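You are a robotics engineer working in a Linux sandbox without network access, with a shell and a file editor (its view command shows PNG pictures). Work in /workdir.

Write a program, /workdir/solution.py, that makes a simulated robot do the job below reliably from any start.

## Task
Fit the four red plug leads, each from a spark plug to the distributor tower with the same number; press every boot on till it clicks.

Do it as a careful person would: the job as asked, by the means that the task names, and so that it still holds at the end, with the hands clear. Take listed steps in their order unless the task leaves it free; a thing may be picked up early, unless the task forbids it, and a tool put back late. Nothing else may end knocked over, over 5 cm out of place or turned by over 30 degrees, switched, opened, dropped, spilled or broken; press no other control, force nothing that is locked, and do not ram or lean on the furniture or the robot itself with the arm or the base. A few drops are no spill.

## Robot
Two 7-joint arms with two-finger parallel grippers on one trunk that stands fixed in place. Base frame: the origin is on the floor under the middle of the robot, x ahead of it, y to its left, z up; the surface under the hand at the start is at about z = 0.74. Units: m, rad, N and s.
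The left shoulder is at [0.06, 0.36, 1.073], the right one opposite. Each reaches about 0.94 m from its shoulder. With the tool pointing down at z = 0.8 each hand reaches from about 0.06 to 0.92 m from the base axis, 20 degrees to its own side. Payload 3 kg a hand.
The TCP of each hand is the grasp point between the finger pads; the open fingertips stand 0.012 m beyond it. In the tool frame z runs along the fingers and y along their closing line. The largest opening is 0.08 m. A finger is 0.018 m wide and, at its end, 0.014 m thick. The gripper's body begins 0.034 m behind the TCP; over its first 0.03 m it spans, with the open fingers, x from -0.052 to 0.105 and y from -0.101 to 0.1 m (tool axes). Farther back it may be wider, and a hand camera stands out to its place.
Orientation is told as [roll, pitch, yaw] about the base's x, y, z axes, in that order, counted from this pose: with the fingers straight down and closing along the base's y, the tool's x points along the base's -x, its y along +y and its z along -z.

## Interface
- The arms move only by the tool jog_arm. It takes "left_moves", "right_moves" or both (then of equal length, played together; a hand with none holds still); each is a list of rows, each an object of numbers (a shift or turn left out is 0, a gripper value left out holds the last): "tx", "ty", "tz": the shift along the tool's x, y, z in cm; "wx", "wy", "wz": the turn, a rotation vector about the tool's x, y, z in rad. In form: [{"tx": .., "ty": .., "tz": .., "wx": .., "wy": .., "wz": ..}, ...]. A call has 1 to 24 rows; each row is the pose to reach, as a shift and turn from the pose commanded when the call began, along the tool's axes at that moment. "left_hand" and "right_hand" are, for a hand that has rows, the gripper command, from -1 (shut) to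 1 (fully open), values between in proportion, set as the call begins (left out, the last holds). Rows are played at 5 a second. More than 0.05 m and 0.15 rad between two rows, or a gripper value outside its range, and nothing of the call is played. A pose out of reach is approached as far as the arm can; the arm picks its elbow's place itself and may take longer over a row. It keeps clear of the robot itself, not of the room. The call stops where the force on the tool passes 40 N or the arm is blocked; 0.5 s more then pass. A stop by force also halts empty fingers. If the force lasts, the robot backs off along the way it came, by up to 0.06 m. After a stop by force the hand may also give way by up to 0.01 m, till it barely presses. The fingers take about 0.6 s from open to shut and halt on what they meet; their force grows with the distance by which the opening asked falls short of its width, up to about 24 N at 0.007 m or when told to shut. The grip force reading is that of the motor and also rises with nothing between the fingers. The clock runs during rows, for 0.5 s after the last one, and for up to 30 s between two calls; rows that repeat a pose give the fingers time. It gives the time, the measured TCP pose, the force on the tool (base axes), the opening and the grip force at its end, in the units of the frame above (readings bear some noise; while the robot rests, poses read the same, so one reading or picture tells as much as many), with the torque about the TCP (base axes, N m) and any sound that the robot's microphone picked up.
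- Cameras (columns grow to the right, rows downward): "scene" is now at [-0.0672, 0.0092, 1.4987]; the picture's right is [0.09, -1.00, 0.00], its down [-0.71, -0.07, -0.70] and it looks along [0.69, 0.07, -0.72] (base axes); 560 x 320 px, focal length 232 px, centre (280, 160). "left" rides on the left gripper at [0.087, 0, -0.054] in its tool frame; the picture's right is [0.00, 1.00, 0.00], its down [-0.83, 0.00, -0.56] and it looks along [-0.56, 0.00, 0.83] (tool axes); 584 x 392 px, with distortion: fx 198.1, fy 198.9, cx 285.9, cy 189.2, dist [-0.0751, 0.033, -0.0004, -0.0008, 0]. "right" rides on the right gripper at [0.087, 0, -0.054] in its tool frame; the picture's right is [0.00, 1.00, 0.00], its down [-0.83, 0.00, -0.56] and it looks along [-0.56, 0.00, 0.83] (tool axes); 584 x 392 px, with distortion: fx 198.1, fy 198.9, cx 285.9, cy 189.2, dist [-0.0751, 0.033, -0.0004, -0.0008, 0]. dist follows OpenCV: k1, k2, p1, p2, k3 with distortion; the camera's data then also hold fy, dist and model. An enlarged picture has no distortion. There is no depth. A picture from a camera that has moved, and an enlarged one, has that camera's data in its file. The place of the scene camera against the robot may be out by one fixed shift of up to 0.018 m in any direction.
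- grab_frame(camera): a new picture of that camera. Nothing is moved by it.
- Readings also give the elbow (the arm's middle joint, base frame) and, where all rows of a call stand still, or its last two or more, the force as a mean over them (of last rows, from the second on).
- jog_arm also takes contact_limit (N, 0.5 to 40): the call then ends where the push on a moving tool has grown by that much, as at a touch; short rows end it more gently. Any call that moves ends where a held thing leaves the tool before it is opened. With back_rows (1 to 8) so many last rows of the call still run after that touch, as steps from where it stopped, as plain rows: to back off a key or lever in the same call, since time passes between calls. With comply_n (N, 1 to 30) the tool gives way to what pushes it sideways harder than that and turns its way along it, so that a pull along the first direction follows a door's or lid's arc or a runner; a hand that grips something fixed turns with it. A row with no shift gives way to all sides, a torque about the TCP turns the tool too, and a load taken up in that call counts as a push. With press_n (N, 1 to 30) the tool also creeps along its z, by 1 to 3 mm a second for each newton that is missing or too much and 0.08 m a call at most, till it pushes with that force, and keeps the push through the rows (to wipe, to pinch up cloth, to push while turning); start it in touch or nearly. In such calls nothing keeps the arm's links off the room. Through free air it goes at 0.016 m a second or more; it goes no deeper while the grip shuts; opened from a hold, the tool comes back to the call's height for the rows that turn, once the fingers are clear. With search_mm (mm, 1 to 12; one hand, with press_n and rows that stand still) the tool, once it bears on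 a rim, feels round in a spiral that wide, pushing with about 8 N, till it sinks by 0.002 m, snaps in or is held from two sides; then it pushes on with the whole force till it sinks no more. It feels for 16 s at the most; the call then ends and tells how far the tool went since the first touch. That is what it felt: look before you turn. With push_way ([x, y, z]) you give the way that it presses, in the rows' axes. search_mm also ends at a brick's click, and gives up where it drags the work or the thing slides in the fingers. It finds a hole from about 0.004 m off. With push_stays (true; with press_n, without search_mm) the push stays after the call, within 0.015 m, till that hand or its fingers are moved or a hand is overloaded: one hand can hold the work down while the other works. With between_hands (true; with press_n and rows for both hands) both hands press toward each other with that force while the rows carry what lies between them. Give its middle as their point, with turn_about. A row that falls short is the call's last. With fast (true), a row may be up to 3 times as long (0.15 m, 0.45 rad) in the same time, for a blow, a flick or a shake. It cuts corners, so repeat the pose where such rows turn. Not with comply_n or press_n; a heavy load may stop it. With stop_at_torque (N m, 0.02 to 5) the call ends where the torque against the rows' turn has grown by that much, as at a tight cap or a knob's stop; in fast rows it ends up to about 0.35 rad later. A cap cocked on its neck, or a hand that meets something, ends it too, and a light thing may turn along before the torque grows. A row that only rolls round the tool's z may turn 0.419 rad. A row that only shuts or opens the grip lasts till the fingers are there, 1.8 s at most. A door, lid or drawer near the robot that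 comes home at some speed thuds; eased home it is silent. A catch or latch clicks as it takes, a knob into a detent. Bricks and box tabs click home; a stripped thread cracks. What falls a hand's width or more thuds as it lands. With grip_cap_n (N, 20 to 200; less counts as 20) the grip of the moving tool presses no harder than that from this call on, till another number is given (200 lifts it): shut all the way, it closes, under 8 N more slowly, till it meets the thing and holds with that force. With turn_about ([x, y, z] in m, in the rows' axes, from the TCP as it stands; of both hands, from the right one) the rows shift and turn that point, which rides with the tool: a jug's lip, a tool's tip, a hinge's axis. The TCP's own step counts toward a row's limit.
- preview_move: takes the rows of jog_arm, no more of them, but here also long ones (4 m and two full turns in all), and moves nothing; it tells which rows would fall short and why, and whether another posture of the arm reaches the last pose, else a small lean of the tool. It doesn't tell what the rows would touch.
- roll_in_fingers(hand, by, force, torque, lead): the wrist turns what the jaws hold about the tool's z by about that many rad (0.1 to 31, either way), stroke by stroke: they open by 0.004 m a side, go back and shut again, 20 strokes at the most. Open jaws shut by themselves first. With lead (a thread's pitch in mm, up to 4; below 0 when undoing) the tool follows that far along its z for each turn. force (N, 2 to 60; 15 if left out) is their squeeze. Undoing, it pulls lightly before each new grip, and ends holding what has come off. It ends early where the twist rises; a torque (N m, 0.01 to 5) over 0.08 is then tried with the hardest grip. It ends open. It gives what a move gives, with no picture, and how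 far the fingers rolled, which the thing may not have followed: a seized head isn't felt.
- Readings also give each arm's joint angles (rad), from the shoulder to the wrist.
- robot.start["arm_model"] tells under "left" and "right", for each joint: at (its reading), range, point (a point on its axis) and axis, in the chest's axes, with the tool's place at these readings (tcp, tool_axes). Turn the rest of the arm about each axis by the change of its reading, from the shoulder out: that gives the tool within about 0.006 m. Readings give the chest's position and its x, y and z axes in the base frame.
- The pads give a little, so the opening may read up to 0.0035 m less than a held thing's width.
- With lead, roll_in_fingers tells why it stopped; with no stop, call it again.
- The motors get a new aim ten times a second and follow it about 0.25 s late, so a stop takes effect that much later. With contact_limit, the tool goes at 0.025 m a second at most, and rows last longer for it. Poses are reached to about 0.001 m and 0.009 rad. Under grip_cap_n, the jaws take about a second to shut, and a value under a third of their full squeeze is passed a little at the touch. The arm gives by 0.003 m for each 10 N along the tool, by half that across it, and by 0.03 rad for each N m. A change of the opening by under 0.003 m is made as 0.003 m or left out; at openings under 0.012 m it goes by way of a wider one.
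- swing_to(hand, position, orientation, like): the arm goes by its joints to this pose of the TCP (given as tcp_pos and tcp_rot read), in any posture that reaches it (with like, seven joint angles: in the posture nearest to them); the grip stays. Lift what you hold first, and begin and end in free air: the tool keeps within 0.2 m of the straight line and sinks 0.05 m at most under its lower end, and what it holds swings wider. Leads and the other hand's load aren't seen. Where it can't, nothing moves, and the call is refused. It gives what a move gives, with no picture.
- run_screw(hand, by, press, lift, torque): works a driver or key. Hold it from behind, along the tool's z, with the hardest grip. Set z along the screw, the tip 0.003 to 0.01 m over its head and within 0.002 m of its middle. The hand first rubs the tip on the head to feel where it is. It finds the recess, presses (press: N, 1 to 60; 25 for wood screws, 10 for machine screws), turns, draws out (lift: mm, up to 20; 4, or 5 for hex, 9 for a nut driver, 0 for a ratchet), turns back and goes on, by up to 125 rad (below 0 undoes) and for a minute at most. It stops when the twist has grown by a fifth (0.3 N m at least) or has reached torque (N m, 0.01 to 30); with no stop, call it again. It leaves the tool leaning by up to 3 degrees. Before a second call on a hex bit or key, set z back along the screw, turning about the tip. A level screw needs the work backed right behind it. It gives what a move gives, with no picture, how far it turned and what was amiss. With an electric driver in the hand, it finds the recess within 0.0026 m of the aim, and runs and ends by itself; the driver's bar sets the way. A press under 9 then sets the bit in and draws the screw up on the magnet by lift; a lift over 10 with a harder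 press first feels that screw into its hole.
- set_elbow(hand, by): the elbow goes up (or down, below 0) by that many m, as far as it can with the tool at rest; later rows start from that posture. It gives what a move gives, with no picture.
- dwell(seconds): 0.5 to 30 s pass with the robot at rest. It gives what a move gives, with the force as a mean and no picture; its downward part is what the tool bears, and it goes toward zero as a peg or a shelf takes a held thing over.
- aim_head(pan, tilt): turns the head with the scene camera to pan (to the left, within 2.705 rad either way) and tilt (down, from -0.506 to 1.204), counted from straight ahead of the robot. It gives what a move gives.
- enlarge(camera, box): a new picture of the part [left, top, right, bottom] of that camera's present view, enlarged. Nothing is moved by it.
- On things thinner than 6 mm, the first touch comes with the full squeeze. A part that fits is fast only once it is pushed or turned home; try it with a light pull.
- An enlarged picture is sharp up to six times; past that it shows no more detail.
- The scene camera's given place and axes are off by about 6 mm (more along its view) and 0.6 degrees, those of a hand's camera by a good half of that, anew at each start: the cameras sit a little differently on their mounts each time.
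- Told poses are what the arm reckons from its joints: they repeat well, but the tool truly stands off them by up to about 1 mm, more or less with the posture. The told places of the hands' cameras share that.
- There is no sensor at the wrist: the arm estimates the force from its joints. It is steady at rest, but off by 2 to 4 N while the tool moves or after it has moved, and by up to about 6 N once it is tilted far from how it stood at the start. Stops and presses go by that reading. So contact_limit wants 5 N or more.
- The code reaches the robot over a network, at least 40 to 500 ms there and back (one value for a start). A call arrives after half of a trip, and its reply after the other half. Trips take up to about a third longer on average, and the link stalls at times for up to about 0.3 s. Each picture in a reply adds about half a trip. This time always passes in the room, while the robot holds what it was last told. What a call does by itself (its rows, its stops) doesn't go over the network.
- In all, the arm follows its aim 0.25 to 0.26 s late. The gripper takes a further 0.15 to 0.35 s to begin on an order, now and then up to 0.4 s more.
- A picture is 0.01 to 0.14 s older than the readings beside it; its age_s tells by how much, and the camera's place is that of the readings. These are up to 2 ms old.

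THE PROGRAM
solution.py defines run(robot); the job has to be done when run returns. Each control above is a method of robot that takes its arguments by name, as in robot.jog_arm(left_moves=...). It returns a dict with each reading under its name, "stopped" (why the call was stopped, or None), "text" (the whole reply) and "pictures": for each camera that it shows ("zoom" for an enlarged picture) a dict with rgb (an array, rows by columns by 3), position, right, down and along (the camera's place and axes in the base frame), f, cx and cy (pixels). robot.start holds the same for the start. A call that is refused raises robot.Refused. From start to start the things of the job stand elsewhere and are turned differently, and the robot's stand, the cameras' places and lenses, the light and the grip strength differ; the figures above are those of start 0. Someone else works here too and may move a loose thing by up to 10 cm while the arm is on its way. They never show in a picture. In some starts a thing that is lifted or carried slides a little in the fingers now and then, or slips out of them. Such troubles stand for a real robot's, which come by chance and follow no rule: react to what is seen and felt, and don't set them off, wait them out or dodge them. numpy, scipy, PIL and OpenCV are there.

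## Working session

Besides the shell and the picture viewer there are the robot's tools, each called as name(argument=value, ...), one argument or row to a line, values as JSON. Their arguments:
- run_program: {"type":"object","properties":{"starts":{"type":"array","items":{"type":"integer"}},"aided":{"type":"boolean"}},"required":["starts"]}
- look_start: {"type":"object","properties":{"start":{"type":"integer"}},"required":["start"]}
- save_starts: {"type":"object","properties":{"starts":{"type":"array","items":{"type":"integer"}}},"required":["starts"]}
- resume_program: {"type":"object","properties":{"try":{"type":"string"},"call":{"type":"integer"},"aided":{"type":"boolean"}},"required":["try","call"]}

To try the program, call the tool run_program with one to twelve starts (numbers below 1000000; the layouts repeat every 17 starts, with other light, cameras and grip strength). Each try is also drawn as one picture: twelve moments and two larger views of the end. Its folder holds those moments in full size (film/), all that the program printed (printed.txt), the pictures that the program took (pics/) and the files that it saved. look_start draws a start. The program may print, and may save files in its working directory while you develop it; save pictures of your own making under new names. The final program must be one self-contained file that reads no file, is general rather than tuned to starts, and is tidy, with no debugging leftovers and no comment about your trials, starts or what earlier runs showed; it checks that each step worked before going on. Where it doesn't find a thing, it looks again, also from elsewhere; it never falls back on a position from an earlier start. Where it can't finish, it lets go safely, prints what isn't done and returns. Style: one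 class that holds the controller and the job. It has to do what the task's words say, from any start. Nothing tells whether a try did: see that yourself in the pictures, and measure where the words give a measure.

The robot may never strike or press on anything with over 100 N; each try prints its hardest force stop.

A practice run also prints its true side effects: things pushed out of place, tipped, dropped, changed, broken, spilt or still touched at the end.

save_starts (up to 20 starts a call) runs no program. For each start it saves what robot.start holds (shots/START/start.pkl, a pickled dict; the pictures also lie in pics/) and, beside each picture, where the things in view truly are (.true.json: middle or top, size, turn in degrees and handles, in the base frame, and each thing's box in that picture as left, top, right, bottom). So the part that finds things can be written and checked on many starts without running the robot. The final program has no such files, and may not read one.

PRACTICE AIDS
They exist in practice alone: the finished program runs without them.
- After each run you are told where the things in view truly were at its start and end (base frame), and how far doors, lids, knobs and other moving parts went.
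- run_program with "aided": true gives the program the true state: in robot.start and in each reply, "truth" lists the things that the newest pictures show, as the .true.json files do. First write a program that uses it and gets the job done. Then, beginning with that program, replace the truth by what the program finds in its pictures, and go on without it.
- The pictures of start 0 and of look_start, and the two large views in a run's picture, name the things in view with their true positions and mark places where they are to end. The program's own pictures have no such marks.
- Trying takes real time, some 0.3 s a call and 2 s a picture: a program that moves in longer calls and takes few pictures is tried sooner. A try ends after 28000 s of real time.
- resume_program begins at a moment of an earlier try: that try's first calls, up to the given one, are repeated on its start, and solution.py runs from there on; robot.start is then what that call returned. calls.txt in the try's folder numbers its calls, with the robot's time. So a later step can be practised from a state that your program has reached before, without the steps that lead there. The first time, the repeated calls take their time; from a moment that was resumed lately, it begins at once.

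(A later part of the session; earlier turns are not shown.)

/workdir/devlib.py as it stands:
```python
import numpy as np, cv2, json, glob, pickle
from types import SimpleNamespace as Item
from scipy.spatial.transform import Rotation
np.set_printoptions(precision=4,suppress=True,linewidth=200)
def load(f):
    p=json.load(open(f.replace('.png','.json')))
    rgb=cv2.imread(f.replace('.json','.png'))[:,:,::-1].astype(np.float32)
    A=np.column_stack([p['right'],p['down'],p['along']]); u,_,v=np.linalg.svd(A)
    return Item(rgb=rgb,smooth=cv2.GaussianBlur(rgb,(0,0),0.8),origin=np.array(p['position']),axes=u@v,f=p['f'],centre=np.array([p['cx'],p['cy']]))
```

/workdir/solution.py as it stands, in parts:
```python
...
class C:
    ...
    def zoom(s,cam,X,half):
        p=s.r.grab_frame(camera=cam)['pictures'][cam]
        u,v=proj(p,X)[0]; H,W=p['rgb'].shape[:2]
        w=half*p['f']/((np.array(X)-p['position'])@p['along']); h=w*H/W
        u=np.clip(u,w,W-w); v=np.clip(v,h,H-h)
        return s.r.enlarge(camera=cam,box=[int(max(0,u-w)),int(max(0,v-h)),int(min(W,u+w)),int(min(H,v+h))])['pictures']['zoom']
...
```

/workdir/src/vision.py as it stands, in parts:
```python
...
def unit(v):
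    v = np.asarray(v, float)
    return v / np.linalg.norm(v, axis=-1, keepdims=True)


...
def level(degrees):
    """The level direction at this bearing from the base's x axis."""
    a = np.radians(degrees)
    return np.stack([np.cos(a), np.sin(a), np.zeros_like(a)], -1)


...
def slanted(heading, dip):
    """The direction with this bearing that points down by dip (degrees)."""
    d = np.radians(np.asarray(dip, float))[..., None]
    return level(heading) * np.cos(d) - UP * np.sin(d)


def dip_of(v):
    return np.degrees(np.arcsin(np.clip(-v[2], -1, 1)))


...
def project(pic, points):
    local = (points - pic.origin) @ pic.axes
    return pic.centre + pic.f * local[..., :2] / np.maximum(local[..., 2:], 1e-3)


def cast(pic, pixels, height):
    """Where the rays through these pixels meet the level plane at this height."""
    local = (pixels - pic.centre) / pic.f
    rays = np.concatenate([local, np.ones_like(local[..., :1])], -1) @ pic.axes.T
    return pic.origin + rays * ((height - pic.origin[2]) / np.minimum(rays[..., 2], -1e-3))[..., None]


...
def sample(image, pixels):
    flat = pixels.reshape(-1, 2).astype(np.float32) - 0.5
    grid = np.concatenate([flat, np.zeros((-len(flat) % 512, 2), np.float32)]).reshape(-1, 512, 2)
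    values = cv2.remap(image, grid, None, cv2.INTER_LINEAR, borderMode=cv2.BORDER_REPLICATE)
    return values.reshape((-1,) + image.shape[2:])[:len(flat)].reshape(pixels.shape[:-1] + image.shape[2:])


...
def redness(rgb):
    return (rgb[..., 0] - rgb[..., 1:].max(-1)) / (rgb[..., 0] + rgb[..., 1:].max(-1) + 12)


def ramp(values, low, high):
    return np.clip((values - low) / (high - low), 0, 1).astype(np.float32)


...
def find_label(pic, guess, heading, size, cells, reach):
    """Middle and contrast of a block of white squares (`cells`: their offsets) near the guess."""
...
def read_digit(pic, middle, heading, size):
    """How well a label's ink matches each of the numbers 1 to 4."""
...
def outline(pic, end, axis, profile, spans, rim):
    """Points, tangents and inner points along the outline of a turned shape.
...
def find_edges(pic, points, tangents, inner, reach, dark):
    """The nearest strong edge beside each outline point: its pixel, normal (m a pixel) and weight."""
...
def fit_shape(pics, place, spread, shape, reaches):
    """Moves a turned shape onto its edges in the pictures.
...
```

```bash
cd /workdir
cat >> src/vision.py <<'E'


def refine_boot(pics, mouth, out, spread=(0.01, 0.01, 0.01, 0.3, 0.3), shape=BOOT, reach=0.004):
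    """Fits a boot to its outline. spread: sideways, upward, lengthwise (m), swing and dip (rad)."""
    side = unit(np.cross(out, pics[0].origin - mouth if abs(out[2]) > 0.9 else UP))
    axes = np.array([side, np.cross(side, out), out])

    def place(x):
        direction = unit(out + x[3:] @ axes[:2])
        return mouth + x[:3] @ axes + GRIP_STATION * (direction - out), -direction

    x, share = fit_shape(pics, place, spread, shape, [reach, reach * 0.7, 0.0015, 0.001, 0.0007])
    end, axis = place(x)
    return Item(mouth=end, out=-axis, share=share)


def spot_boots(pic, dips, wanted):
    """Boots that lie on the bench or rest their mouth on it: dark, with a red cord behind them."""
    red = ramp(redness(pic.smooth), 0.2, 0.4)
    light = np.log(pic.smooth.max(-1) + 15)
    size = BOOT_RADIUS * pic.f / np.linalg.norm(cast(pic, np.array(red.shape[::-1]) / 2, BENCH) - pic.origin)
    step = max(1, int(size / 3))
    window = np.ones((2 * int(0.7 * size) + 1,) * 2)
    beside_dark = light - cv2.erode(light + red, window) > 0.25
    joints = np.argwhere(((red > 0.5) & beside_dark)[::step, ::step])[:, ::-1] * step + 0.5
    joints = joints[wanted(cast(pic, joints, BENCH + 0.015))]
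    if not len(joints):
        return []
    guesses = []
    for dip in dips:
        lift = BOOT_RADIUS * np.cos(np.radians(dip)) + BOOT_LENGTH * np.sin(np.radians(dip))
        out = slanted(np.arange(0.0, 360, 6), dip)
        rear = cast(pic, joints, BENCH + lift)[:, None] + 0.001 * out
        mouth = rear + BOOT_LENGTH * out
        score = boot_likeness(pic, light, red, mouth, rear)
        guesses += [(score[i, j], mouth[i, j], out[j]) for i, j in enumerate(score.argmax(1))]
    boots = []
    for score, mouth, out in sorted(guesses, key=lambda g: -g[0]):
        middle = project(pic, mouth - BOOT_LENGTH / 2 * out)
        if score > 0.45 and all(np.linalg.norm(middle - b.pixel) > 1.3 * size for b in boots):
            boots.append(Item(mouth=mouth, out=out, score=score, pixel=middle))
    return boots


def boot_likeness(pic, light, red, mouth, rear):
    """0 to 1: how much the picture looks like a boot between these ends."""
    a, b = project(pic, mouth), project(pic, rear)
    radius = BOOT_RADIUS * pic.f / ((mouth + rear) / 2 - pic.origin).dot(pic.axes[:, 2])[..., None]
    facing = np.abs(np.sum(unit(mouth - rear) * unit(mouth - pic.origin), -1, keepdims=True))
    ahead = unit(a - b) * radius
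    side = ahead[..., ::-1] * [1, -1]
    inside, outside = [], []
    for part, wide in ((0.08, 1), (0.3, 1), (0.5, 1), (0.7, 1), (0.9, 0.7)):
        for sign in (-1, 1):
            inside.append(a + part * (b - a) + sign * (wide - 0.4) * side)
            outside.append(a + part * (b - a) + sign * (wide + 0.4) * side)
    for sign in (-0.5, 0, 0.5):
        inside.append(a + (facing - 0.4) * ahead + sign * side)
        outside.append(a + (facing + 0.4) * ahead + sign * side)
    inside, outside = np.array(inside), np.array(outside)
    body = sample(light, inside)
    edge = ramp(sample(light, outside) - np.maximum(body, np.median(body, 0)), 0.1, 0.55) * (1 - sample(red, inside))
    cord = sample(red, np.array([b - k * ahead for k in (0.4, 0.9, 1.5)])).mean(0)
    thin = 1 - sample(red, np.array([b - ahead + side, b - ahead - side])).min(0)
    return (0.7 * edge[:10].mean(0) + 0.3 * edge[10:].mean(0)) * (0.3 + 0.7 * cord * thin)
E
cat > src/head.py <<'E'
"""Fits four plug leads, each between a spark plug and the distributor tower with its number."""

import re
from types import SimpleNamespace as Item

import cv2
import numpy as np
from scipy.optimize import linear_sum_assignment
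from scipy.spatial.transform import Rotation

UP = np.array([0.0, 0.0, 1.0])
HANDS = {"left": 1, "right": -1}                # the side of each hand along the base's y
OTHER = {"left": "right", "right": "left"}
TOOL_DOWN = np.diag([-1.0, 1.0, -1.0])          # the tool's axes at orientation [0, 0, 0]
BENCH = 0.74

# A lead. Shapes are lists of (distance from the open end or the tip, radius).
BOOT_RADIUS, BOOT_LENGTH, CORD_RADIUS = 0.0095, 0.048, 0.0035
BOOT = Item(profile=np.array([[0, BOOT_RADIUS], [0.036, BOOT_RADIUS], [BOOT_LENGTH, 0.0048]]),
            spans=[(0.001, 0.035), (0.038, 0.047)], rim=True, dark=True)
GRIP_STATION = 0.025                            # the fingers hold a boot this far behind its mouth
LEAN = 45                                       # and lean this many degrees toward its cord

# The engine, from the middle of the labels on the distributor cap; x points toward the plugs.
CAP_TOP = BENCH + 0.0935
CAP_LABEL, PLUG_LABEL = 0.0132, 0.022
CORNERS = np.array([[1, 1], [1, -1], [-1, 1], [-1, -1]])
CAP_CELLS = 0.0075 * CORNERS
TOWERS = np.column_stack([0.023 * CORNERS, np.full(4, 0.0264)])
PLUGS = np.array([[0.102, y, 0.0192] for y in (0.114, 0.038, -0.038, -0.114)])
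PLUG_LABELS = PLUGS + [-0.008, 0.024, -0.0367]
POST = Item(profile=np.array([[0, 0.002], [0.0012, 0.003], [0.004, 0.003], [0.008, 0.005], [0.02, 0.005]]),
            spans=[(0.0015, 0.0035), (0.0045, 0.0075), (0.0085, 0.017)], rim=True, dark=False)
SEAT_DEPTH = 0.02                               # a seated boot's mouth lies this far under the tip

# The numbers 1 to 4 as 9 rows of 6 ink shades.
GLYPHS = ()

E
cat > t_glyph.py <<'E'
from devlib import *
exec(open('src/head.py').read()); exec(open('src/vision.py').read())
import builtins
acc={k:[] for k in range(4)}
oc=np.corrcoef
for st,D in ((2,[.71,-.02]),(6,[.66,.08]),(12,[.71,-.02])):
    fs=sorted(glob.glob(f'runs/008_start{st}/pics/*zoom.png'))
    for k in (1,6):
        p=load(fs[k]); P=np.r_[D,CAP_TOP]
        c,s=max((find_label(p,cast(p,project(p,P),P[2]+dz),0,.0132,CAP_CELLS,.015) for dz in np.arange(-.015,.016,.005)),key=lambda a:a[1])
        L=[(c+np.r_[o,0],.0132,n) for o,n in zip(CAP_CELLS,(2,3,0,1))]+[(find_label(p,c+PLUG_LABELS[i],0,.022,np.zeros((1,2)),.012)[0],.022,i) for i in range(4)]
        for m,sz,n in L:
            GLYPHS=['0'*53+'1']
            np.corrcoef=lambda a,b:(acc[n].append(a),oc(a,b))[1]
            read_digit(p,m,0,sz)
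np.corrcoef=oc
G=[np.mean(acc[n],0) for n in range(4)]
for n in range(4):
    print('"'+' '.join(''.join(str(int(round(9*v))) for v in r) for r in G[n].reshape(9,6))+'",')
    print(np.min([[oc(a,g)[0,1] for g in G] for a in acc[n]],0),np.max([[oc(a,g)[0,1] for g in G] for a in acc[n]],0))
# boot profile from close pictures
for f,m,o in (('runs/005_start0/pics/009_zoom.png',[.436,.199,.7495],98),('runs/005_start0/pics/005_zoom.png',[.436,.199,.7495],98),('runs/002_start0/pics/011_zoom.png',[.544,-.174,.7495],-92)):
    p=load(f); B=spot_boots(p,[0],lambda X:np.ones(len(X),bool)); print([(b.mouth,round(b.score,2)) for b in B])
    out=level(float(o)); b=min(B,key=lambda b:np.linalg.norm(b.mouth-m)) if B else Item(mouth=np.array(m)+.024*out,out=out)
    for L in (.034,.035,.036,.037,.038):
      for r in (.0045,.005,.0055):
        S=Item(**vars(BOOT)); S.profile=np.array([[0,.0095],[L,.0095],[.048,r]])
        q=refine_boot([p],b.mouth,b.out,shape=S)
        P,T,I=outline(p,q.mouth,-q.out,S.profile,S.spans,True); fo,n,w=find_edges(p,P,T,I,.001,True); e=np.sum((project(p,P)-fo)*n,1)[w>.5]
        if np.std(e)<.00012: print(L,r,q.mouth,round(dip_of(q.out),1),round(q.share,2),round(np.std(e)*1000,3))
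E
python3 t_glyph.py
```

```text
"003850 049950 014950 003950 003950 003950 003950 003950 002950",
[0.9733 0.3404 0.4307 0.4928] [0.9991 0.4203 0.5692 0.6171]
"069960 397794 593395 131494 001880 007820 069200 299542 499994",
[0.2735 0.9616 0.5434 0.0617] [0.4619 0.997  0.6094 0.249 ]
"069860 397793 241494 002891 002891 120494 592394 496793 169950",
[0.4225 0.5533 0.9727 0.3896] [0.5629 0.6272 0.9969 0.5122]
"007991 029992 058792 085592 192592 491692 697995 355895 000581",
[0.4381 0.0787 0.3749 0.9652] [0.6227 0.2204 0.4867 0.9958]
[]
[(array([0.44  , 0.2176, 0.7495]), np.float32(1.0))]
0.036 0.0045 [0.439  0.2199 0.7512] 8.0 1.0 0.111
0.037 0.0045 [0.439  0.2201 0.7513] 6.6 1.0 0.077
0.037 0.005 [0.4388 0.2206 0.7549] -1.4 1.0 0.103
0.037 0.0055 [0.4388 0.2206 0.7539] -1.9 1.0 0.081
0.038 0.005 [0.4388 0.2207 0.7538] -0.9 1.0 0.06
0.038 0.0055 [0.4389 0.2207 0.7531] -1.7 1.0 0.027
[(array([ 0.5412, -0.1968,  0.7495]), np.float32(1.0)), (array([ 0.4833, -0.1954,  0.7495]), np.float32(0.99)), (array([ 0.4832, -0.182 ,  0.7495]), np.float32(0.6)), (array([ 0.5412, -0.1839,  0.7495]), np.float32(0.59)), (array([ 0.4815, -0.1724,  0.7495]), np.float32(0.49))]
```

```bash
cd /workdir; ls; wc -l src/*; cat src/head.py
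```

```text
ba.py
base.py
devlib.py
geo.py
mont.py
pics
rect.py
runs
shots
solution.py
src
start0
t1.py
t2.py
t3.py
t4.py
t5.py
t_glyph.py
v
zm.py
   38 src/head.py
  278 src/vision.py
  316 total
"""Fits four plug leads, each between a spark plug and the distributor tower with its number."""

import re
from types import SimpleNamespace as Item

import cv2
import numpy as np
from scipy.optimize import linear_sum_assignment
from scipy.spatial.transform import Rotation

UP = np.array([0.0, 0.0, 1.0])
HANDS = {"left": 1, "right": -1}                # the side of each hand along the base's y
OTHER = {"left": "right", "right": "left"}
TOOL_DOWN = np.diag([-1.0, 1.0, -1.0])          # the tool's axes at orientation [0, 0, 0]
BENCH = 0.74

# A lead. Shapes are lists of (distance from the open end or the tip, radius).
BOOT_RADIUS, BOOT_LENGTH, CORD_RADIUS = 0.0095, 0.048, 0.0035
BOOT = Item(profile=np.array([[0, BOOT_RADIUS], [0.036, BOOT_RADIUS], [BOOT_LENGTH, 0.0048]]),
            spans=[(0.001, 0.035), (0.038, 0.047)], rim=True, dark=True)
GRIP_STATION = 0.025                            # the fingers hold a boot this far behind its mouth
LEAN = 45                                       # and lean this many degrees toward its cord

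# The engine, from the middle of the labels on the distributor cap; x points toward the plugs.
CAP_TOP = BENCH + 0.0935
CAP_LABEL, PLUG_LABEL = 0.0132, 0.022
CORNERS = np.array([[1, 1], [1, -1], [-1, 1], [-1, -1]])
CAP_CELLS = 0.0075 * CORNERS
TOWERS = np.column_stack([0.023 * CORNERS, np.full(4, 0.0264)])
PLUGS = np.array([[0.102, y, 0.0192] for y in (0.114, 0.038, -0.038, -0.114)])
PLUG_LABELS = PLUGS + [-0.008, 0.024, -0.0367]
POST = Item(profile=np.array([[0, 0.002], [0.0012, 0.003], [0.004, 0.003], [0.008, 0.005], [0.02, 0.005]]),
            spans=[(0.0015, 0.0035), (0.0045, 0.0075), (0.0085, 0.017)], rim=True, dark=False)
SEAT_DEPTH = 0.02                               # a seated boot's mouth lies this far under the tip

# The numbers 1 to 4 as 9 rows of 6 ink shades.
GLYPHS = ()
```

```bash
cd /workdir; cat src/vision.py
```

```text
# ---------------------------------------------------------------- geometry

def unit(v):
    v = np.asarray(v, float)
    return v / np.linalg.norm(v, axis=-1, keepdims=True)


def turn(rotvec):
    return Rotation.from_rotvec(rotvec).as_matrix()


def level(degrees):
    """The level direction at this bearing from the base's x axis."""
    a = np.radians(degrees)
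    return np.stack([np.cos(a), np.sin(a), np.zeros_like(a)], -1)


def bearing(v):
    return np.degrees(np.arctan2(v[1], v[0]))


def wrap(degrees):
    return (degrees + 180) % 360 - 180


def slanted(heading, dip):
    """The direction with this bearing that points down by dip (degrees)."""
    d = np.radians(np.asarray(dip, float))[..., None]
    return level(heading) * np.cos(d) - UP * np.sin(d)


def dip_of(v):
    return np.degrees(np.arcsin(np.clip(-v[2], -1, 1)))


def across(v, axis):
    """The unit part of v that is square to axis."""
    return unit(v - axis * np.sum(v * axis, -1, keepdims=True))


def tool_frame(out, side, lean):
    """Tool axes that hold a boot whose mouth faces `out`, from `side`, leaning toward its cable."""
    side = across(side, out)
    s, c = np.sin(np.radians(lean)), np.cos(np.radians(lean))
    x, z = c * out + s * side, s * out - c * side
    return np.column_stack([x, np.cross(z, x), z])


# ---------------------------------------------------------------- pictures

def project(pic, points):
    local = (points - pic.origin) @ pic.axes
    return pic.centre + pic.f * local[..., :2] / np.maximum(local[..., 2:], 1e-3)


def cast(pic, pixels, height):
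    """Where the rays through these pixels meet the level plane at this height."""
    local = (pixels - pic.centre) / pic.f
    rays = np.concatenate([local, np.ones_like(local[..., :1])], -1) @ pic.axes.T
    return pic.origin + rays * ((height - pic.origin[2]) / np.minimum(rays[..., 2], -1e-3))[..., None]


def corrected(pic, error):
    """The picture with its camera shifted and turned by a mounting error (camera axes)."""
    return Item(**{**vars(pic), "origin": pic.origin + pic.axes @ error[:3], "axes": pic.axes @ turn(error[3:])})


def in_view(pic, pixels, margin=2):
    return np.all((pixels > margin) & (pixels < np.array(pic.rgb.shape[1::-1]) - margin), -1)


def sample(image, pixels):
    flat = pixels.reshape(-1, 2).astype(np.float32) - 0.5
    grid = np.concatenate([flat, np.zeros((-len(flat) % 512, 2), np.float32)]).reshape(-1, 512, 2)
    values = cv2.remap(image, grid, None, cv2.INTER_LINEAR, borderMode=cv2.BORDER_REPLICATE)
    return values.reshape((-1,) + image.shape[2:])[:len(flat)].reshape(pixels.shape[:-1] + image.shape[2:])


def plan_grid(centre, heading, half, step):
    """A level grid of points as seen from the robot: rows run toward it, columns to its right."""
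    a, b = (np.arange(-round(h / step), round(h / step) + 1) * step for h in np.broadcast_to(half, 2))
    return centre - a[:, None, None] * level(heading) - b[None, :, None] * level(heading + 90)


def redness(rgb):
    return (rgb[..., 0] - rgb[..., 1:].max(-1)) / (rgb[..., 0] + rgb[..., 1:].max(-1) + 12)


def ramp(values, low, high):
    return np.clip((values - low) / (high - low), 0, 1).astype(np.float32)


def peak(score):
    """Row and column of the greatest value, to a fraction of a cell."""
    i, j = np.unravel_index(np.argmax(score[1:-1, 1:-1]), np.subtract(score.shape, 2))
    near = score[i:i + 3, j:j + 3]
    shift = [np.clip(0.5 * (a - c) / min(a - 2 * b + c, -1e-9), -1, 1) for a, b, c in (near[:, 1], near[1])]
    return i + 1 + shift[0], j + 1 + shift[1]


def solve(residual, x, spread, start=None, soft=np.inf, rounds=4):
    """Gauss-Newton that keeps x within about `spread` of `start` and discounts residuals over `soft`."""
    start = x if start is None else start
    for _ in range(rounds):
        r = residual(x)
        slope = np.stack([(residual(x + 1e-3 * e) - r) / 1e-3 for e in np.diag(spread)], 1)
        weighted = slope.T / (1 + (r / soft) ** 2)
        x = x - spread * np.linalg.solve(weighted @ slope + np.eye(len(x)), weighted @ r + (x - start) / spread)
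    return x


# ---------------------------------------------------------------- labels

def find_label(pic, guess, heading, size, cells, reach):
    """Middle and contrast of a block of white squares (`cells`: their offsets) near the guess."""
    step = 0.0004
    half = np.abs(cells).max() + size / 2 + 0.002
    offsets = plan_grid(np.zeros(3), 0, half, step)[..., None, :2] - cells
    rim = np.abs(offsets).max(-1).min(-1) - size / 2
    inner, outer = ramp(-np.abs(rim + 0.0007), -0.0007, 0), ramp(-np.abs(rim - 0.0007), -0.0007, 0)
    grid = plan_grid(guess, heading, half + reach, step)
    pixels = project(pic, grid)
    white = np.log(sample(pic.rgb, pixels)[..., 1] + 40)
    score = cv2.matchTemplate(white, inner / inner.sum() - outer / outer.sum(), cv2.TM_CCORR)
    i, j = np.subtract(peak(score), (len(score) - 1) / 2) * step
    middle = guess - i * level(heading) - j * level(heading + 90)
    return middle, score.max() * in_view(pic, project(pic, plan_grid(middle, heading, half, half))).all()


def read_digit(pic, middle, heading, size):
    """How well a label's ink matches each of the numbers 1 to 4."""
    grey = sample(pic.rgb, project(pic, plan_grid(middle, heading, 0.44 * size, size / 60)))[..., 1]
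    ink = ramp(-grey, -0.65 * np.percentile(grey, 80), -0.4 * np.percentile(grey, 80))
    rows, columns = np.nonzero(ink > 0.5)
    if len(rows) < 20:
        return np.zeros(4)
    mid, wide = (columns.min() + columns.max() + 1) / 2, 0.3 * (np.ptp(rows) + 1)
    ink = np.pad(ink[rows.min():rows.max() + 1], ((0, 0), (20, 20)))[:, round(mid - wide) + 20:round(mid + wide) + 20]
    seen = cv2.resize(ink, (6, 9), interpolation=cv2.INTER_AREA).ravel()
    return np.array([np.corrcoef(seen, [int(c) for c in glyph if c != " "])[0, 1] for glyph in GLYPHS])


# ---------------------------------------------------------------- round things

def outline(pic, end, axis, profile, spans, rim):
    """Points, tangents and inner points along the outline of a turned shape.

    The shape begins at `end` and runs along `axis`; profile lists (distance, radius), spans the
    stretches whose flanks are wanted, and rim says whether the edge of the first end is wanted too.
    """
    s = np.concatenate([np.linspace(a, b, max(2, round((b - a) / 0.001))) for a, b in spans])
    radius = np.interp(s, *profile.T)
    slope = (np.interp(s + 1e-5, *profile.T) - radius) / 1e-5
    eye = pic.origin - end
    height = eye @ axis
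    near = across(eye, axis)
    side = np.cross(axis, near)
    angle = np.arccos(np.clip((radius + slope * (height - s)) / (eye @ near), -0.95, 0.95))
    angle, s, radius, slope = np.r_[angle, -angle], np.tile(s, 2), np.tile(radius, 2), np.tile(slope, 2)
    spokes = np.cos(angle)[:, None] * near + np.sin(angle)[:, None] * side
    inner = end + s[:, None] * axis
    points, tangents = inner + radius[:, None] * spokes, axis + slope[:, None] * spokes
    if rim:
        angle = np.linspace(-1, 1, 13)[:, None] + (np.pi if height < 0 else 0)
        points = np.vstack([points, end + profile[0, 1] * (np.cos(angle) * near + np.sin(angle) * side)])
        tangents = np.vstack([tangents, np.cos(angle) * side - np.sin(angle) * near])
        inner = np.vstack([inner, np.tile(end + 0.02 * axis, (13, 1))])
    return points, tangents, inner


def find_edges(pic, points, tangents, inner, reach, dark):
    """The nearest strong edge beside each outline point: its pixel, normal (m a pixel) and weight."""
    pixels = project(pic, points)
    along = unit(project(pic, points + 1e-4 * tangents) - pixels)
    normal = along[:, ::-1] * [1, -1]
    normal *= np.sign(np.sum(normal * (pixels - project(pic, inner)), 1) + 1e-9)[:, None]
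    scale = pic.f / np.median((points - pic.origin) @ pic.axes[:, 2])
    span = max(reach * scale, 2.0)
    offsets = np.arange(-round(2 * span) - 2, round(2 * span) + 3) / 2
    spots = (pixels[:, None, None] + offsets[:, None, None] * normal[:, None, None]
             + np.array([-1.5, 0, 1.5])[:, None] * along[:, None, None])
    colours = sample(pic.smooth, spots).mean(2)
    change = (colours[:, 4:] - colours[:, :-4]) / (colours[:, 4:] + colours[:, :-4] + 150)
    strength = change[..., 0] if dark else np.abs(change).mean(-1)
    offsets = offsets[2:-2]
    best = np.argmax(strength * (1 - 0.5 * (offsets / span) ** 2), 1)
    top = strength[np.arange(len(best)), best]
    share = np.maximum(strength - 0.5 * top[:, None], 1e-9) * (np.abs(offsets - offsets[best, None]) <= 2)
    shift = share @ offsets / share.sum(1)
    return pixels + shift[:, None] * normal, normal / scale, ramp(top, 0.01, 0.05) * in_view(pic, pixels, 4)


def fit_shape(pics, place, spread, shape, reaches):
    """Moves a turned shape onto its edges in the pictures.

    place(x) gives its end and axis for parameters x that start at zero. Returns x and the share
    of the outline that lies on an edge.
    """
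    x = zero = np.zeros(len(spread))

    def points(pic, x):
        return outline(pic, *place(x), shape.profile, shape.spans, shape.rim)

    def residual(x):
        return np.concatenate([np.sum((project(pic, points(pic, x)[0]) - found) * normal, 1) * weight
                               for pic, (found, normal, weight) in zip(pics, edges)]) / noise

    for reach in reaches:
        noise = max(reach / 3, 0.0003)
        edges = [find_edges(pic, *points(pic, x), reach, shape.dark) for pic in pics]
        x = solve(residual, x, np.array(spread), zero, soft=1.0, rounds=3)
    strong = np.concatenate([weight for _, _, weight in edges]) > 0.5
    return x, np.mean(strong & (np.abs(residual(x)) < 1.2))


def refine_boot(pics, mouth, out, spread=(0.01, 0.01, 0.01, 0.3, 0.3), shape=BOOT, reach=0.004):
    """Fits a boot to its outline. spread: sideways, upward, lengthwise (m), swing and dip (rad)."""
    side = unit(np.cross(out, pics[0].origin - mouth if abs(out[2]) > 0.9 else UP))
    axes = np.array([side, np.cross(side, out), out])

    def place(x):
        direction = unit(out + x[3:] @ axes[:2])
        return mouth + x[:3] @ axes + GRIP_STATION * (direction - out), -direction

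    x, share = fit_shape(pics, place, spread, shape, [reach, reach * 0.7, 0.0015, 0.001, 0.0007])
    end, axis = place(x)
    return Item(mouth=end, out=-axis, share=share)


def spot_boots(pic, dips, wanted):
    """Boots that lie on the bench or rest their mouth on it: dark, with a red cord behind them."""
    red = ramp(redness(pic.smooth), 0.2, 0.4)
    light = np.log(pic.smooth.max(-1) + 15)
    size = BOOT_RADIUS * pic.f / np.linalg.norm(cast(pic, np.array(red.shape[::-1]) / 2, BENCH) - pic.origin)
    step = max(1, int(size / 3))
    window = np.ones((2 * int(0.7 * size) + 1,) * 2)
    beside_dark = light - cv2.erode(light + red, window) > 0.25
    joints = np.argwhere(((red > 0.5) & beside_dark)[::step, ::step])[:, ::-1] * step + 0.5
    joints = joints[wanted(cast(pic, joints, BENCH + 0.015))]
    if not len(joints):
        return []
    guesses = []
    for dip in dips:
        lift = BOOT_RADIUS * np.cos(np.radians(dip)) + BOOT_LENGTH * np.sin(np.radians(dip))
        out = slanted(np.arange(0.0, 360, 6), dip)
        rear = cast(pic, joints, BENCH + lift)[:, None] + 0.001 * out
        mouth = rear + BOOT_LENGTH * out
        score = boot_likeness(pic, light, red, mouth, rear)
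        guesses += [(score[i, j], mouth[i, j], out[j]) for i, j in enumerate(score.argmax(1))]
    boots = []
    for score, mouth, out in sorted(guesses, key=lambda g: -g[0]):
        middle = project(pic, mouth - BOOT_LENGTH / 2 * out)
        if score > 0.45 and all(np.linalg.norm(middle - b.pixel) > 1.3 * size for b in boots):
            boots.append(Item(mouth=mouth, out=out, score=score, pixel=middle))
    return boots


def boot_likeness(pic, light, red, mouth, rear):
    """0 to 1: how much the picture looks like a boot between these ends."""
    a, b = project(pic, mouth), project(pic, rear)
    radius = BOOT_RADIUS * pic.f / ((mouth + rear) / 2 - pic.origin).dot(pic.axes[:, 2])[..., None]
    facing = np.abs(np.sum(unit(mouth - rear) * unit(mouth - pic.origin), -1, keepdims=True))
    ahead = unit(a - b) * radius
    side = ahead[..., ::-1] * [1, -1]
    inside, outside = [], []
    for part, wide in ((0.08, 1), (0.3, 1), (0.5, 1), (0.7, 1), (0.9, 0.7)):
        for sign in (-1, 1):
            inside.append(a + part * (b - a) + sign * (wide - 0.4) * side)
            outside.append(a + part * (b - a) + sign * (wide + 0.4) * side)
    for sign in (-0.5, 0, 0.5):
        inside.append(a + (facing - 0.4) * ahead + sign * side)
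        outside.append(a + (facing + 0.4) * ahead + sign * side)
    inside, outside = np.array(inside), np.array(outside)
    body = sample(light, inside)
    edge = ramp(sample(light, outside) - np.maximum(body, np.median(body, 0)), 0.1, 0.55) * (1 - sample(red, inside))
    cord = sample(red, np.array([b - k * ahead for k in (0.4, 0.9, 1.5)])).mean(0)
    thin = 1 - sample(red, np.array([b - ahead + side, b - ahead - side])).min(0)
    return (0.7 * edge[:10].mean(0) + 0.3 * edge[10:].mean(0)) * (0.3 + 0.7 * cord * thin)
```

```bash
cd /workdir; cat base.py; cat t5.py; cat ba.py; cat devlib.py; cat zm.py mont.py
```

```text
import numpy as np, cv2, pickle, time
from scipy.spatial.transform import Rotation as Rot
np.set_printoptions(precision=4,suppress=True,linewidth=200)
R0=np.diag([-1.,1,-1])
def rotm(rpy): return Rot.from_euler('xyz',rpy).as_matrix()@R0
def rpy(R): return Rot.from_matrix(R@R0).as_euler('xyz')
def unit(v): v=np.array(v,float); return v/np.linalg.norm(v)
def frame(z,x):
    z=unit(z); x=unit(np.array(x,float)-z*np.dot(x,z)); return np.c_[x,np.cross(z,x),z]
def proj(p,X):
    d=np.atleast_2d(X)-p['position']; z=d@p['along']; x=d@p['right']/z;y=d@p['down']/z
    if 'dist' in p:
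        k1,k2,p1,p2,k3=p['dist'];r=x*x+y*y;s=1+k1*r+k2*r*r+k3*r**3
        x,y=x*s+2*p1*x*y+p2*(r+2*x*x),y*s+p1*(r+2*y*y)+2*p2*x*y
    return np.c_[p['cx']+p['f']*x,p['cy']+p.get('fy',p['f'])*y]
class C:
    def __init__(s,robot):
        s.r=robot; s.last=robot.start; s.n=0
    def pose(s,h): return np.array(s.last[h+'_tcp_pos']),rotm(s.last[h+'_tcp_rot'])
    def show(s,h):
        L=s.last
        extra=[l for l in L['text'].split('\n') if not l.startswith(('left_','right_','chest','head pan','clock')) and 'joints allow' not in l]
        print(h,L['clock'],L[h+'_tcp_pos'],L[h+'_tcp_rot'],'F',L[h+'_contact_force'],'w',L[h+'_gripper_width'],L[h+'_grasp_force'],'q',L[h+'_joint angles'],L['stopped'] or '',extra or '')
    def move(s,h,p,R,step=0.04,**kw):
        while True:
            p0,Rc=s.pose(h)
            d=Rc.T@(np.array(p)-p0); w=Rot.from_matrix(Rc.T@R).as_rotvec()
            n=int(max(np.linalg.norm(d)/step,np.linalg.norm(w)/0.13))+1
            rows=[dict(zip(['tx','ty','tz','wx','wy','wz'],map(float,np.r_[d*100,w]*(k+1)/n))) for k in range(min(n,24))]
            s.last=s.r.jog_arm(**{h+'_moves':rows},**kw)
            s.show(h)
            if n<=24 or s.last['stopped']: break
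    def grip(s,h,v):
        s.last=s.r.jog_arm(**{h+'_moves':[{}]*3,h+'_hand':v}); s.show(h)
    def swing(s,h,p,R,**kw):
        s.last=s.r.swing_to(hand=h,position=list(map(float,p)),orientation=list(map(float,rpy(R))),**kw); s.show(h)
    def zoom(s,cam,X,half):
        p=s.r.grab_frame(camera=cam)['pictures'][cam]
        u,v=proj(p,X)[0]; H,W=p['rgb'].shape[:2]
        w=half*p['f']/((np.array(X)-p['position'])@p['along']); h=w*H/W
        u=np.clip(u,w,W-w); v=np.clip(v,h,H-h)
        return s.r.enlarge(camera=cam,box=[int(max(0,u-w)),int(max(0,v-h)),int(min(W,u+w)),int(min(H,v+h))])['pictures']['zoom']
    def both(s,goals,step=0.04,ang=0.13,**kw):
        # goals: hand -> list of (p,R) waypoints (equal count)
        cur={h:s.pose(h) for h in goals}; seq={h:[] for h in goals}
        for k in range(len(next(iter(goals.values())))):
            n=1
            for h in goals:
                p,R=goals[h][k]; n=max(n,int(max(np.linalg.norm(p-cur[h][0])/step,Rot.from_matrix(cur[h][1].T@R).magnitude()/ang))+1)
            for h in goals:
                p,R=goals[h][k]; p0,R0_=cur[h]; w=Rot.from_matrix(R0_.T@R).as_rotvec()
                seq[h]+=[(p0+(p-p0)*(i+1)/n,R0_@Rot.from_rotvec(w*(i+1)/n).as_matrix()) for i in range(n)]
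                cur[h]=(np.array(p),R)
        N=len(seq[h])
        for a in range(0,N,24):
            args={}
            for h in goals:
                p0,Rc=s.pose(h)
                args[h+'_moves']=[dict(zip(['tx','ty','tz','wx','wy','wz'],map(float,np.r_[Rc.T@(p-p0)*100,Rot.from_matrix(Rc.T@R).as_rotvec()]))) for p,R in seq[h][a:a+24]]
            s.last=s.r.jog_arm(**args,**kw)
            for h in goals: s.show(h)
            if s.last['stopped']: break
UP=np.array([0,0,1.])
def grip_frame(m,side,th):
    # m: toward the mouth, side: from boot toward hand (perpendicular to m)
    m=unit(m); n=unit(side-m*np.dot(side,m))
    return frame(np.sin(th)*m-np.cos(th)*n,np.cos(th)*m+np.sin(th)*n)
def az(a): a=np.radians(a); return np.array([np.cos(a),np.sin(a),0])
def rectify(p,z,x0,x1,y0,y1,res):
    xs=np.arange(x0,x1,res);ys=np.arange(y0,y1,res)
    X=np.stack(np.broadcast_arrays(xs[:,None],ys[None,:],z),-1)
    uv=proj(p,X.reshape(-1,3)).reshape(len(xs),len(ys),2).astype(np.float32)-0.5
    return cv2.remap(p['rgb'],uv[...,0],uv[...,1],cv2.INTER_LINEAR),xs,ys
def run(robot):
    c=C(robot)
    p=c.zoom('scene',[0.68,0,0.8],0.33)
    im,xs,ys=rectify(p,0.834,0.45,0.9,-0.3,0.3,0.002); im=im.astype(np.float32)+1
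    red=((im[...,0]-im[...,1])/(im[...,0]+im[...,1])>0.28).astype(np.float32)
    yy,xx=np.mgrid[-20:21,-20:21]*0.002; r=np.hypot(xx,yy)
    k=((r>0.022)&(r<0.04))/((r>0.022)&(r<0.04)).sum()-0.5*(r<0.012)/(r<0.012).sum()
    s=cv2.filter2D(red,-1,k); i,j=np.unravel_index(s.argmax(),s.shape); D=np.array([xs[i],ys[j],0.834]); print(D,s.max())
    T=D+[0.05,0,-0.01]
    for h,o,sg in (('left','right',1),('right','left',-1)):
        c.move(o,[0.45,-sg*0.35,1.1],rotm([0,0,0]))
        for a,phi,d in ((180,15,0.24),(125,25,0.24),(90,15,0.22),(100,-10,0.22),(150,35,0.2)):
            R=grip_frame(-UP,az(sg*a),np.radians(90-phi))
            cam=T-d*(R@unit([-0.33,0,0.94]))
            c.move(h,cam-R@[0.087,0,-0.054],R)
            c.zoom(h,T,0.175)
from devlib import *
import sys
UP=np.array([0,0,1.])
exec(open('src/vision.py').read())
CELLS=np.array([[1,1],[1,-1],[-1,1],[-1,-1]])*0.0075
POST=Item(profile=np.array([[0,.002],[.0012,.003],[.004,.003],[.008,.005],[.02,.005]]),spans=[(.0015,.0035),(.0045,.0075),(.0085,.017)],rim=True,dark=False)
def cor(p,e):
    q=corrected(p,e[:6]); q.f=p.f*(1+e[6]); return q
FS=float(sys.argv[1])
for st,D in ((2,[.71,-.02]),(6,[.66,.08]),(12,[.71,-.02])):
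    fs=sorted(glob.glob(f'runs/008_start{st}/pics/*zoom.png')); pics=[load(f) for f in fs]
    cams=[0]+[1]*5+[2]*5
    P0=np.array([np.r_[D,.834]]+[np.r_[D,.834]+[.093,.1125-.075*i+.024,-.019] for i in range(4)])
    x=np.zeros(21+15+66); P=P0
    for it in range(3):
        obs=[];sc=[]
        for k,p in enumerate(pics):
            if k==0: continue
            p=cor(p,x[7*cams[k]:7*cams[k]+7])
            c,s=max((find_label(p,cast(p,project(p,P[0]),P[0,2]+dz),0,.0132,CELLS,.015) for dz in (np.arange(-.015,.016,.005) if it==0 else [0])),key=lambda a:a[1]); obs.append((k,0,project(p,c),p)); sc.append(s)
            for i in range(4):
                l,s=find_label(p,c+P[i+1]-P[0],0,.022,np.zeros((1,2)),.012 if it==0 else .004)
                if s>0.12: obs.append((k,i+1,project(p,l),p))
        def cam(x,k): return corrected(cor(pics[k],x[7*cams[k]:7*cams[k]+7]),x[36+6*k:42+6*k])
        def res(x):
            P=P0+x[21:36].reshape(5,3); C=[cam(x,k) for k in range(11)]
            return np.concatenate([(project(C[k],P[i])-uv)/pics[k].f*np.linalg.norm(P[i]-pics[k].origin)/.00015 for k,i,uv,_ in obs])
        sp=np.r_[[.01]*3,[.008]*3,1e-6,([.003,.003,.008]+[.006]*3+[FS])*2,[.02]*15,([.0003]*3+[.0007]*3)*11]
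        x=solve(res,x,sp,np.zeros(len(x)),soft=3,rounds=8); P=P0+x[21:36].reshape(5,3)
    print('rms',np.std(res(x))*.15,len(obs),np.round(sc,2),'\n',x[7:21].reshape(2,7),'\n',P[0],'\n',(P[1:]-P[0]).T, np.abs(x[36:].reshape(11,6)).max(0))
    cp=[cam(x,k) for k in range(1,11)];O=[]
    for off in [[.0225,.0225,.027],[.0225,-.0225,.027],[-.0225,.0225,.027],[-.0225,-.0225,.027]]+[[.101,.1125-.075*i,.0185] for i in range(4)]:
        e=P[0]+off
        y,q=fit_shape(cp,lambda y:(e+y,-UP),[.003]*3,POST,[.002,.0012,.0008,.0006]); O.append(np.r_[off+y,e[2]+y[2],round(q,2)])
    print(np.array(O).T)
import numpy as np, cv2, json, glob, pickle
from types import SimpleNamespace as Item
from scipy.spatial.transform import Rotation
np.set_printoptions(precision=4,suppress=True,linewidth=200)
def load(f):
    p=json.load(open(f.replace('.png','.json')))
    rgb=cv2.imread(f.replace('.json','.png'))[:,:,::-1].astype(np.float32)
    A=np.column_stack([p['right'],p['down'],p['along']]); u,_,v=np.linalg.svd(A)
    return Item(rgb=rgb,smooth=cv2.GaussianBlur(rgb,(0,0),0.8),origin=np.array(p['position']),axes=u@v,f=p['f'],centre=np.array([p['cx'],p['cy']]))
import sys,glob
from mont import *
d=sorted(glob.glob('runs/'+sys.argv[1]+'*'))[0]
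f=sorted(glob.glob(d+'/pics/*_zoom.png'))
if len(sys.argv)>2: f=eval('f['+sys.argv[2]+']')
mont(f,'v/a.png',int(sys.argv[3]) if len(sys.argv)>3 else 3,float(sys.argv[4]) if len(sys.argv)>4 else 1)
import sys,cv2,numpy as np
def mont(files,out,cols,scale=1,crop=None,labels=True):
    ims=[]
    for f in files:
        im=cv2.imread(f) if isinstance(f,str) else f
        if crop: im=im[crop[1]:crop[3],crop[0]:crop[2]]
        im=cv2.resize(im,None,fx=scale,fy=scale,interpolation=cv2.INTER_CUBIC if scale>1 else cv2.INTER_AREA)
        if labels and isinstance(f,str): cv2.putText(im,f[-28:],(3,12),0,0.45,(0,255,255),1)
        ims.append(im)
    h=max(i.shape[0] for i in ims);w=max(i.shape[1] for i in ims)
    rows=(len(ims)+cols-1)//cols
    M=np.zeros((rows*h,cols*w,3),np.uint8)
    for k,i in enumerate(ims):
        M[k//cols*h:k//cols*h+i.shape[0],k%cols*w:k%cols*w+i.shape[1]]=i
    cv2.imwrite(out,M)
```

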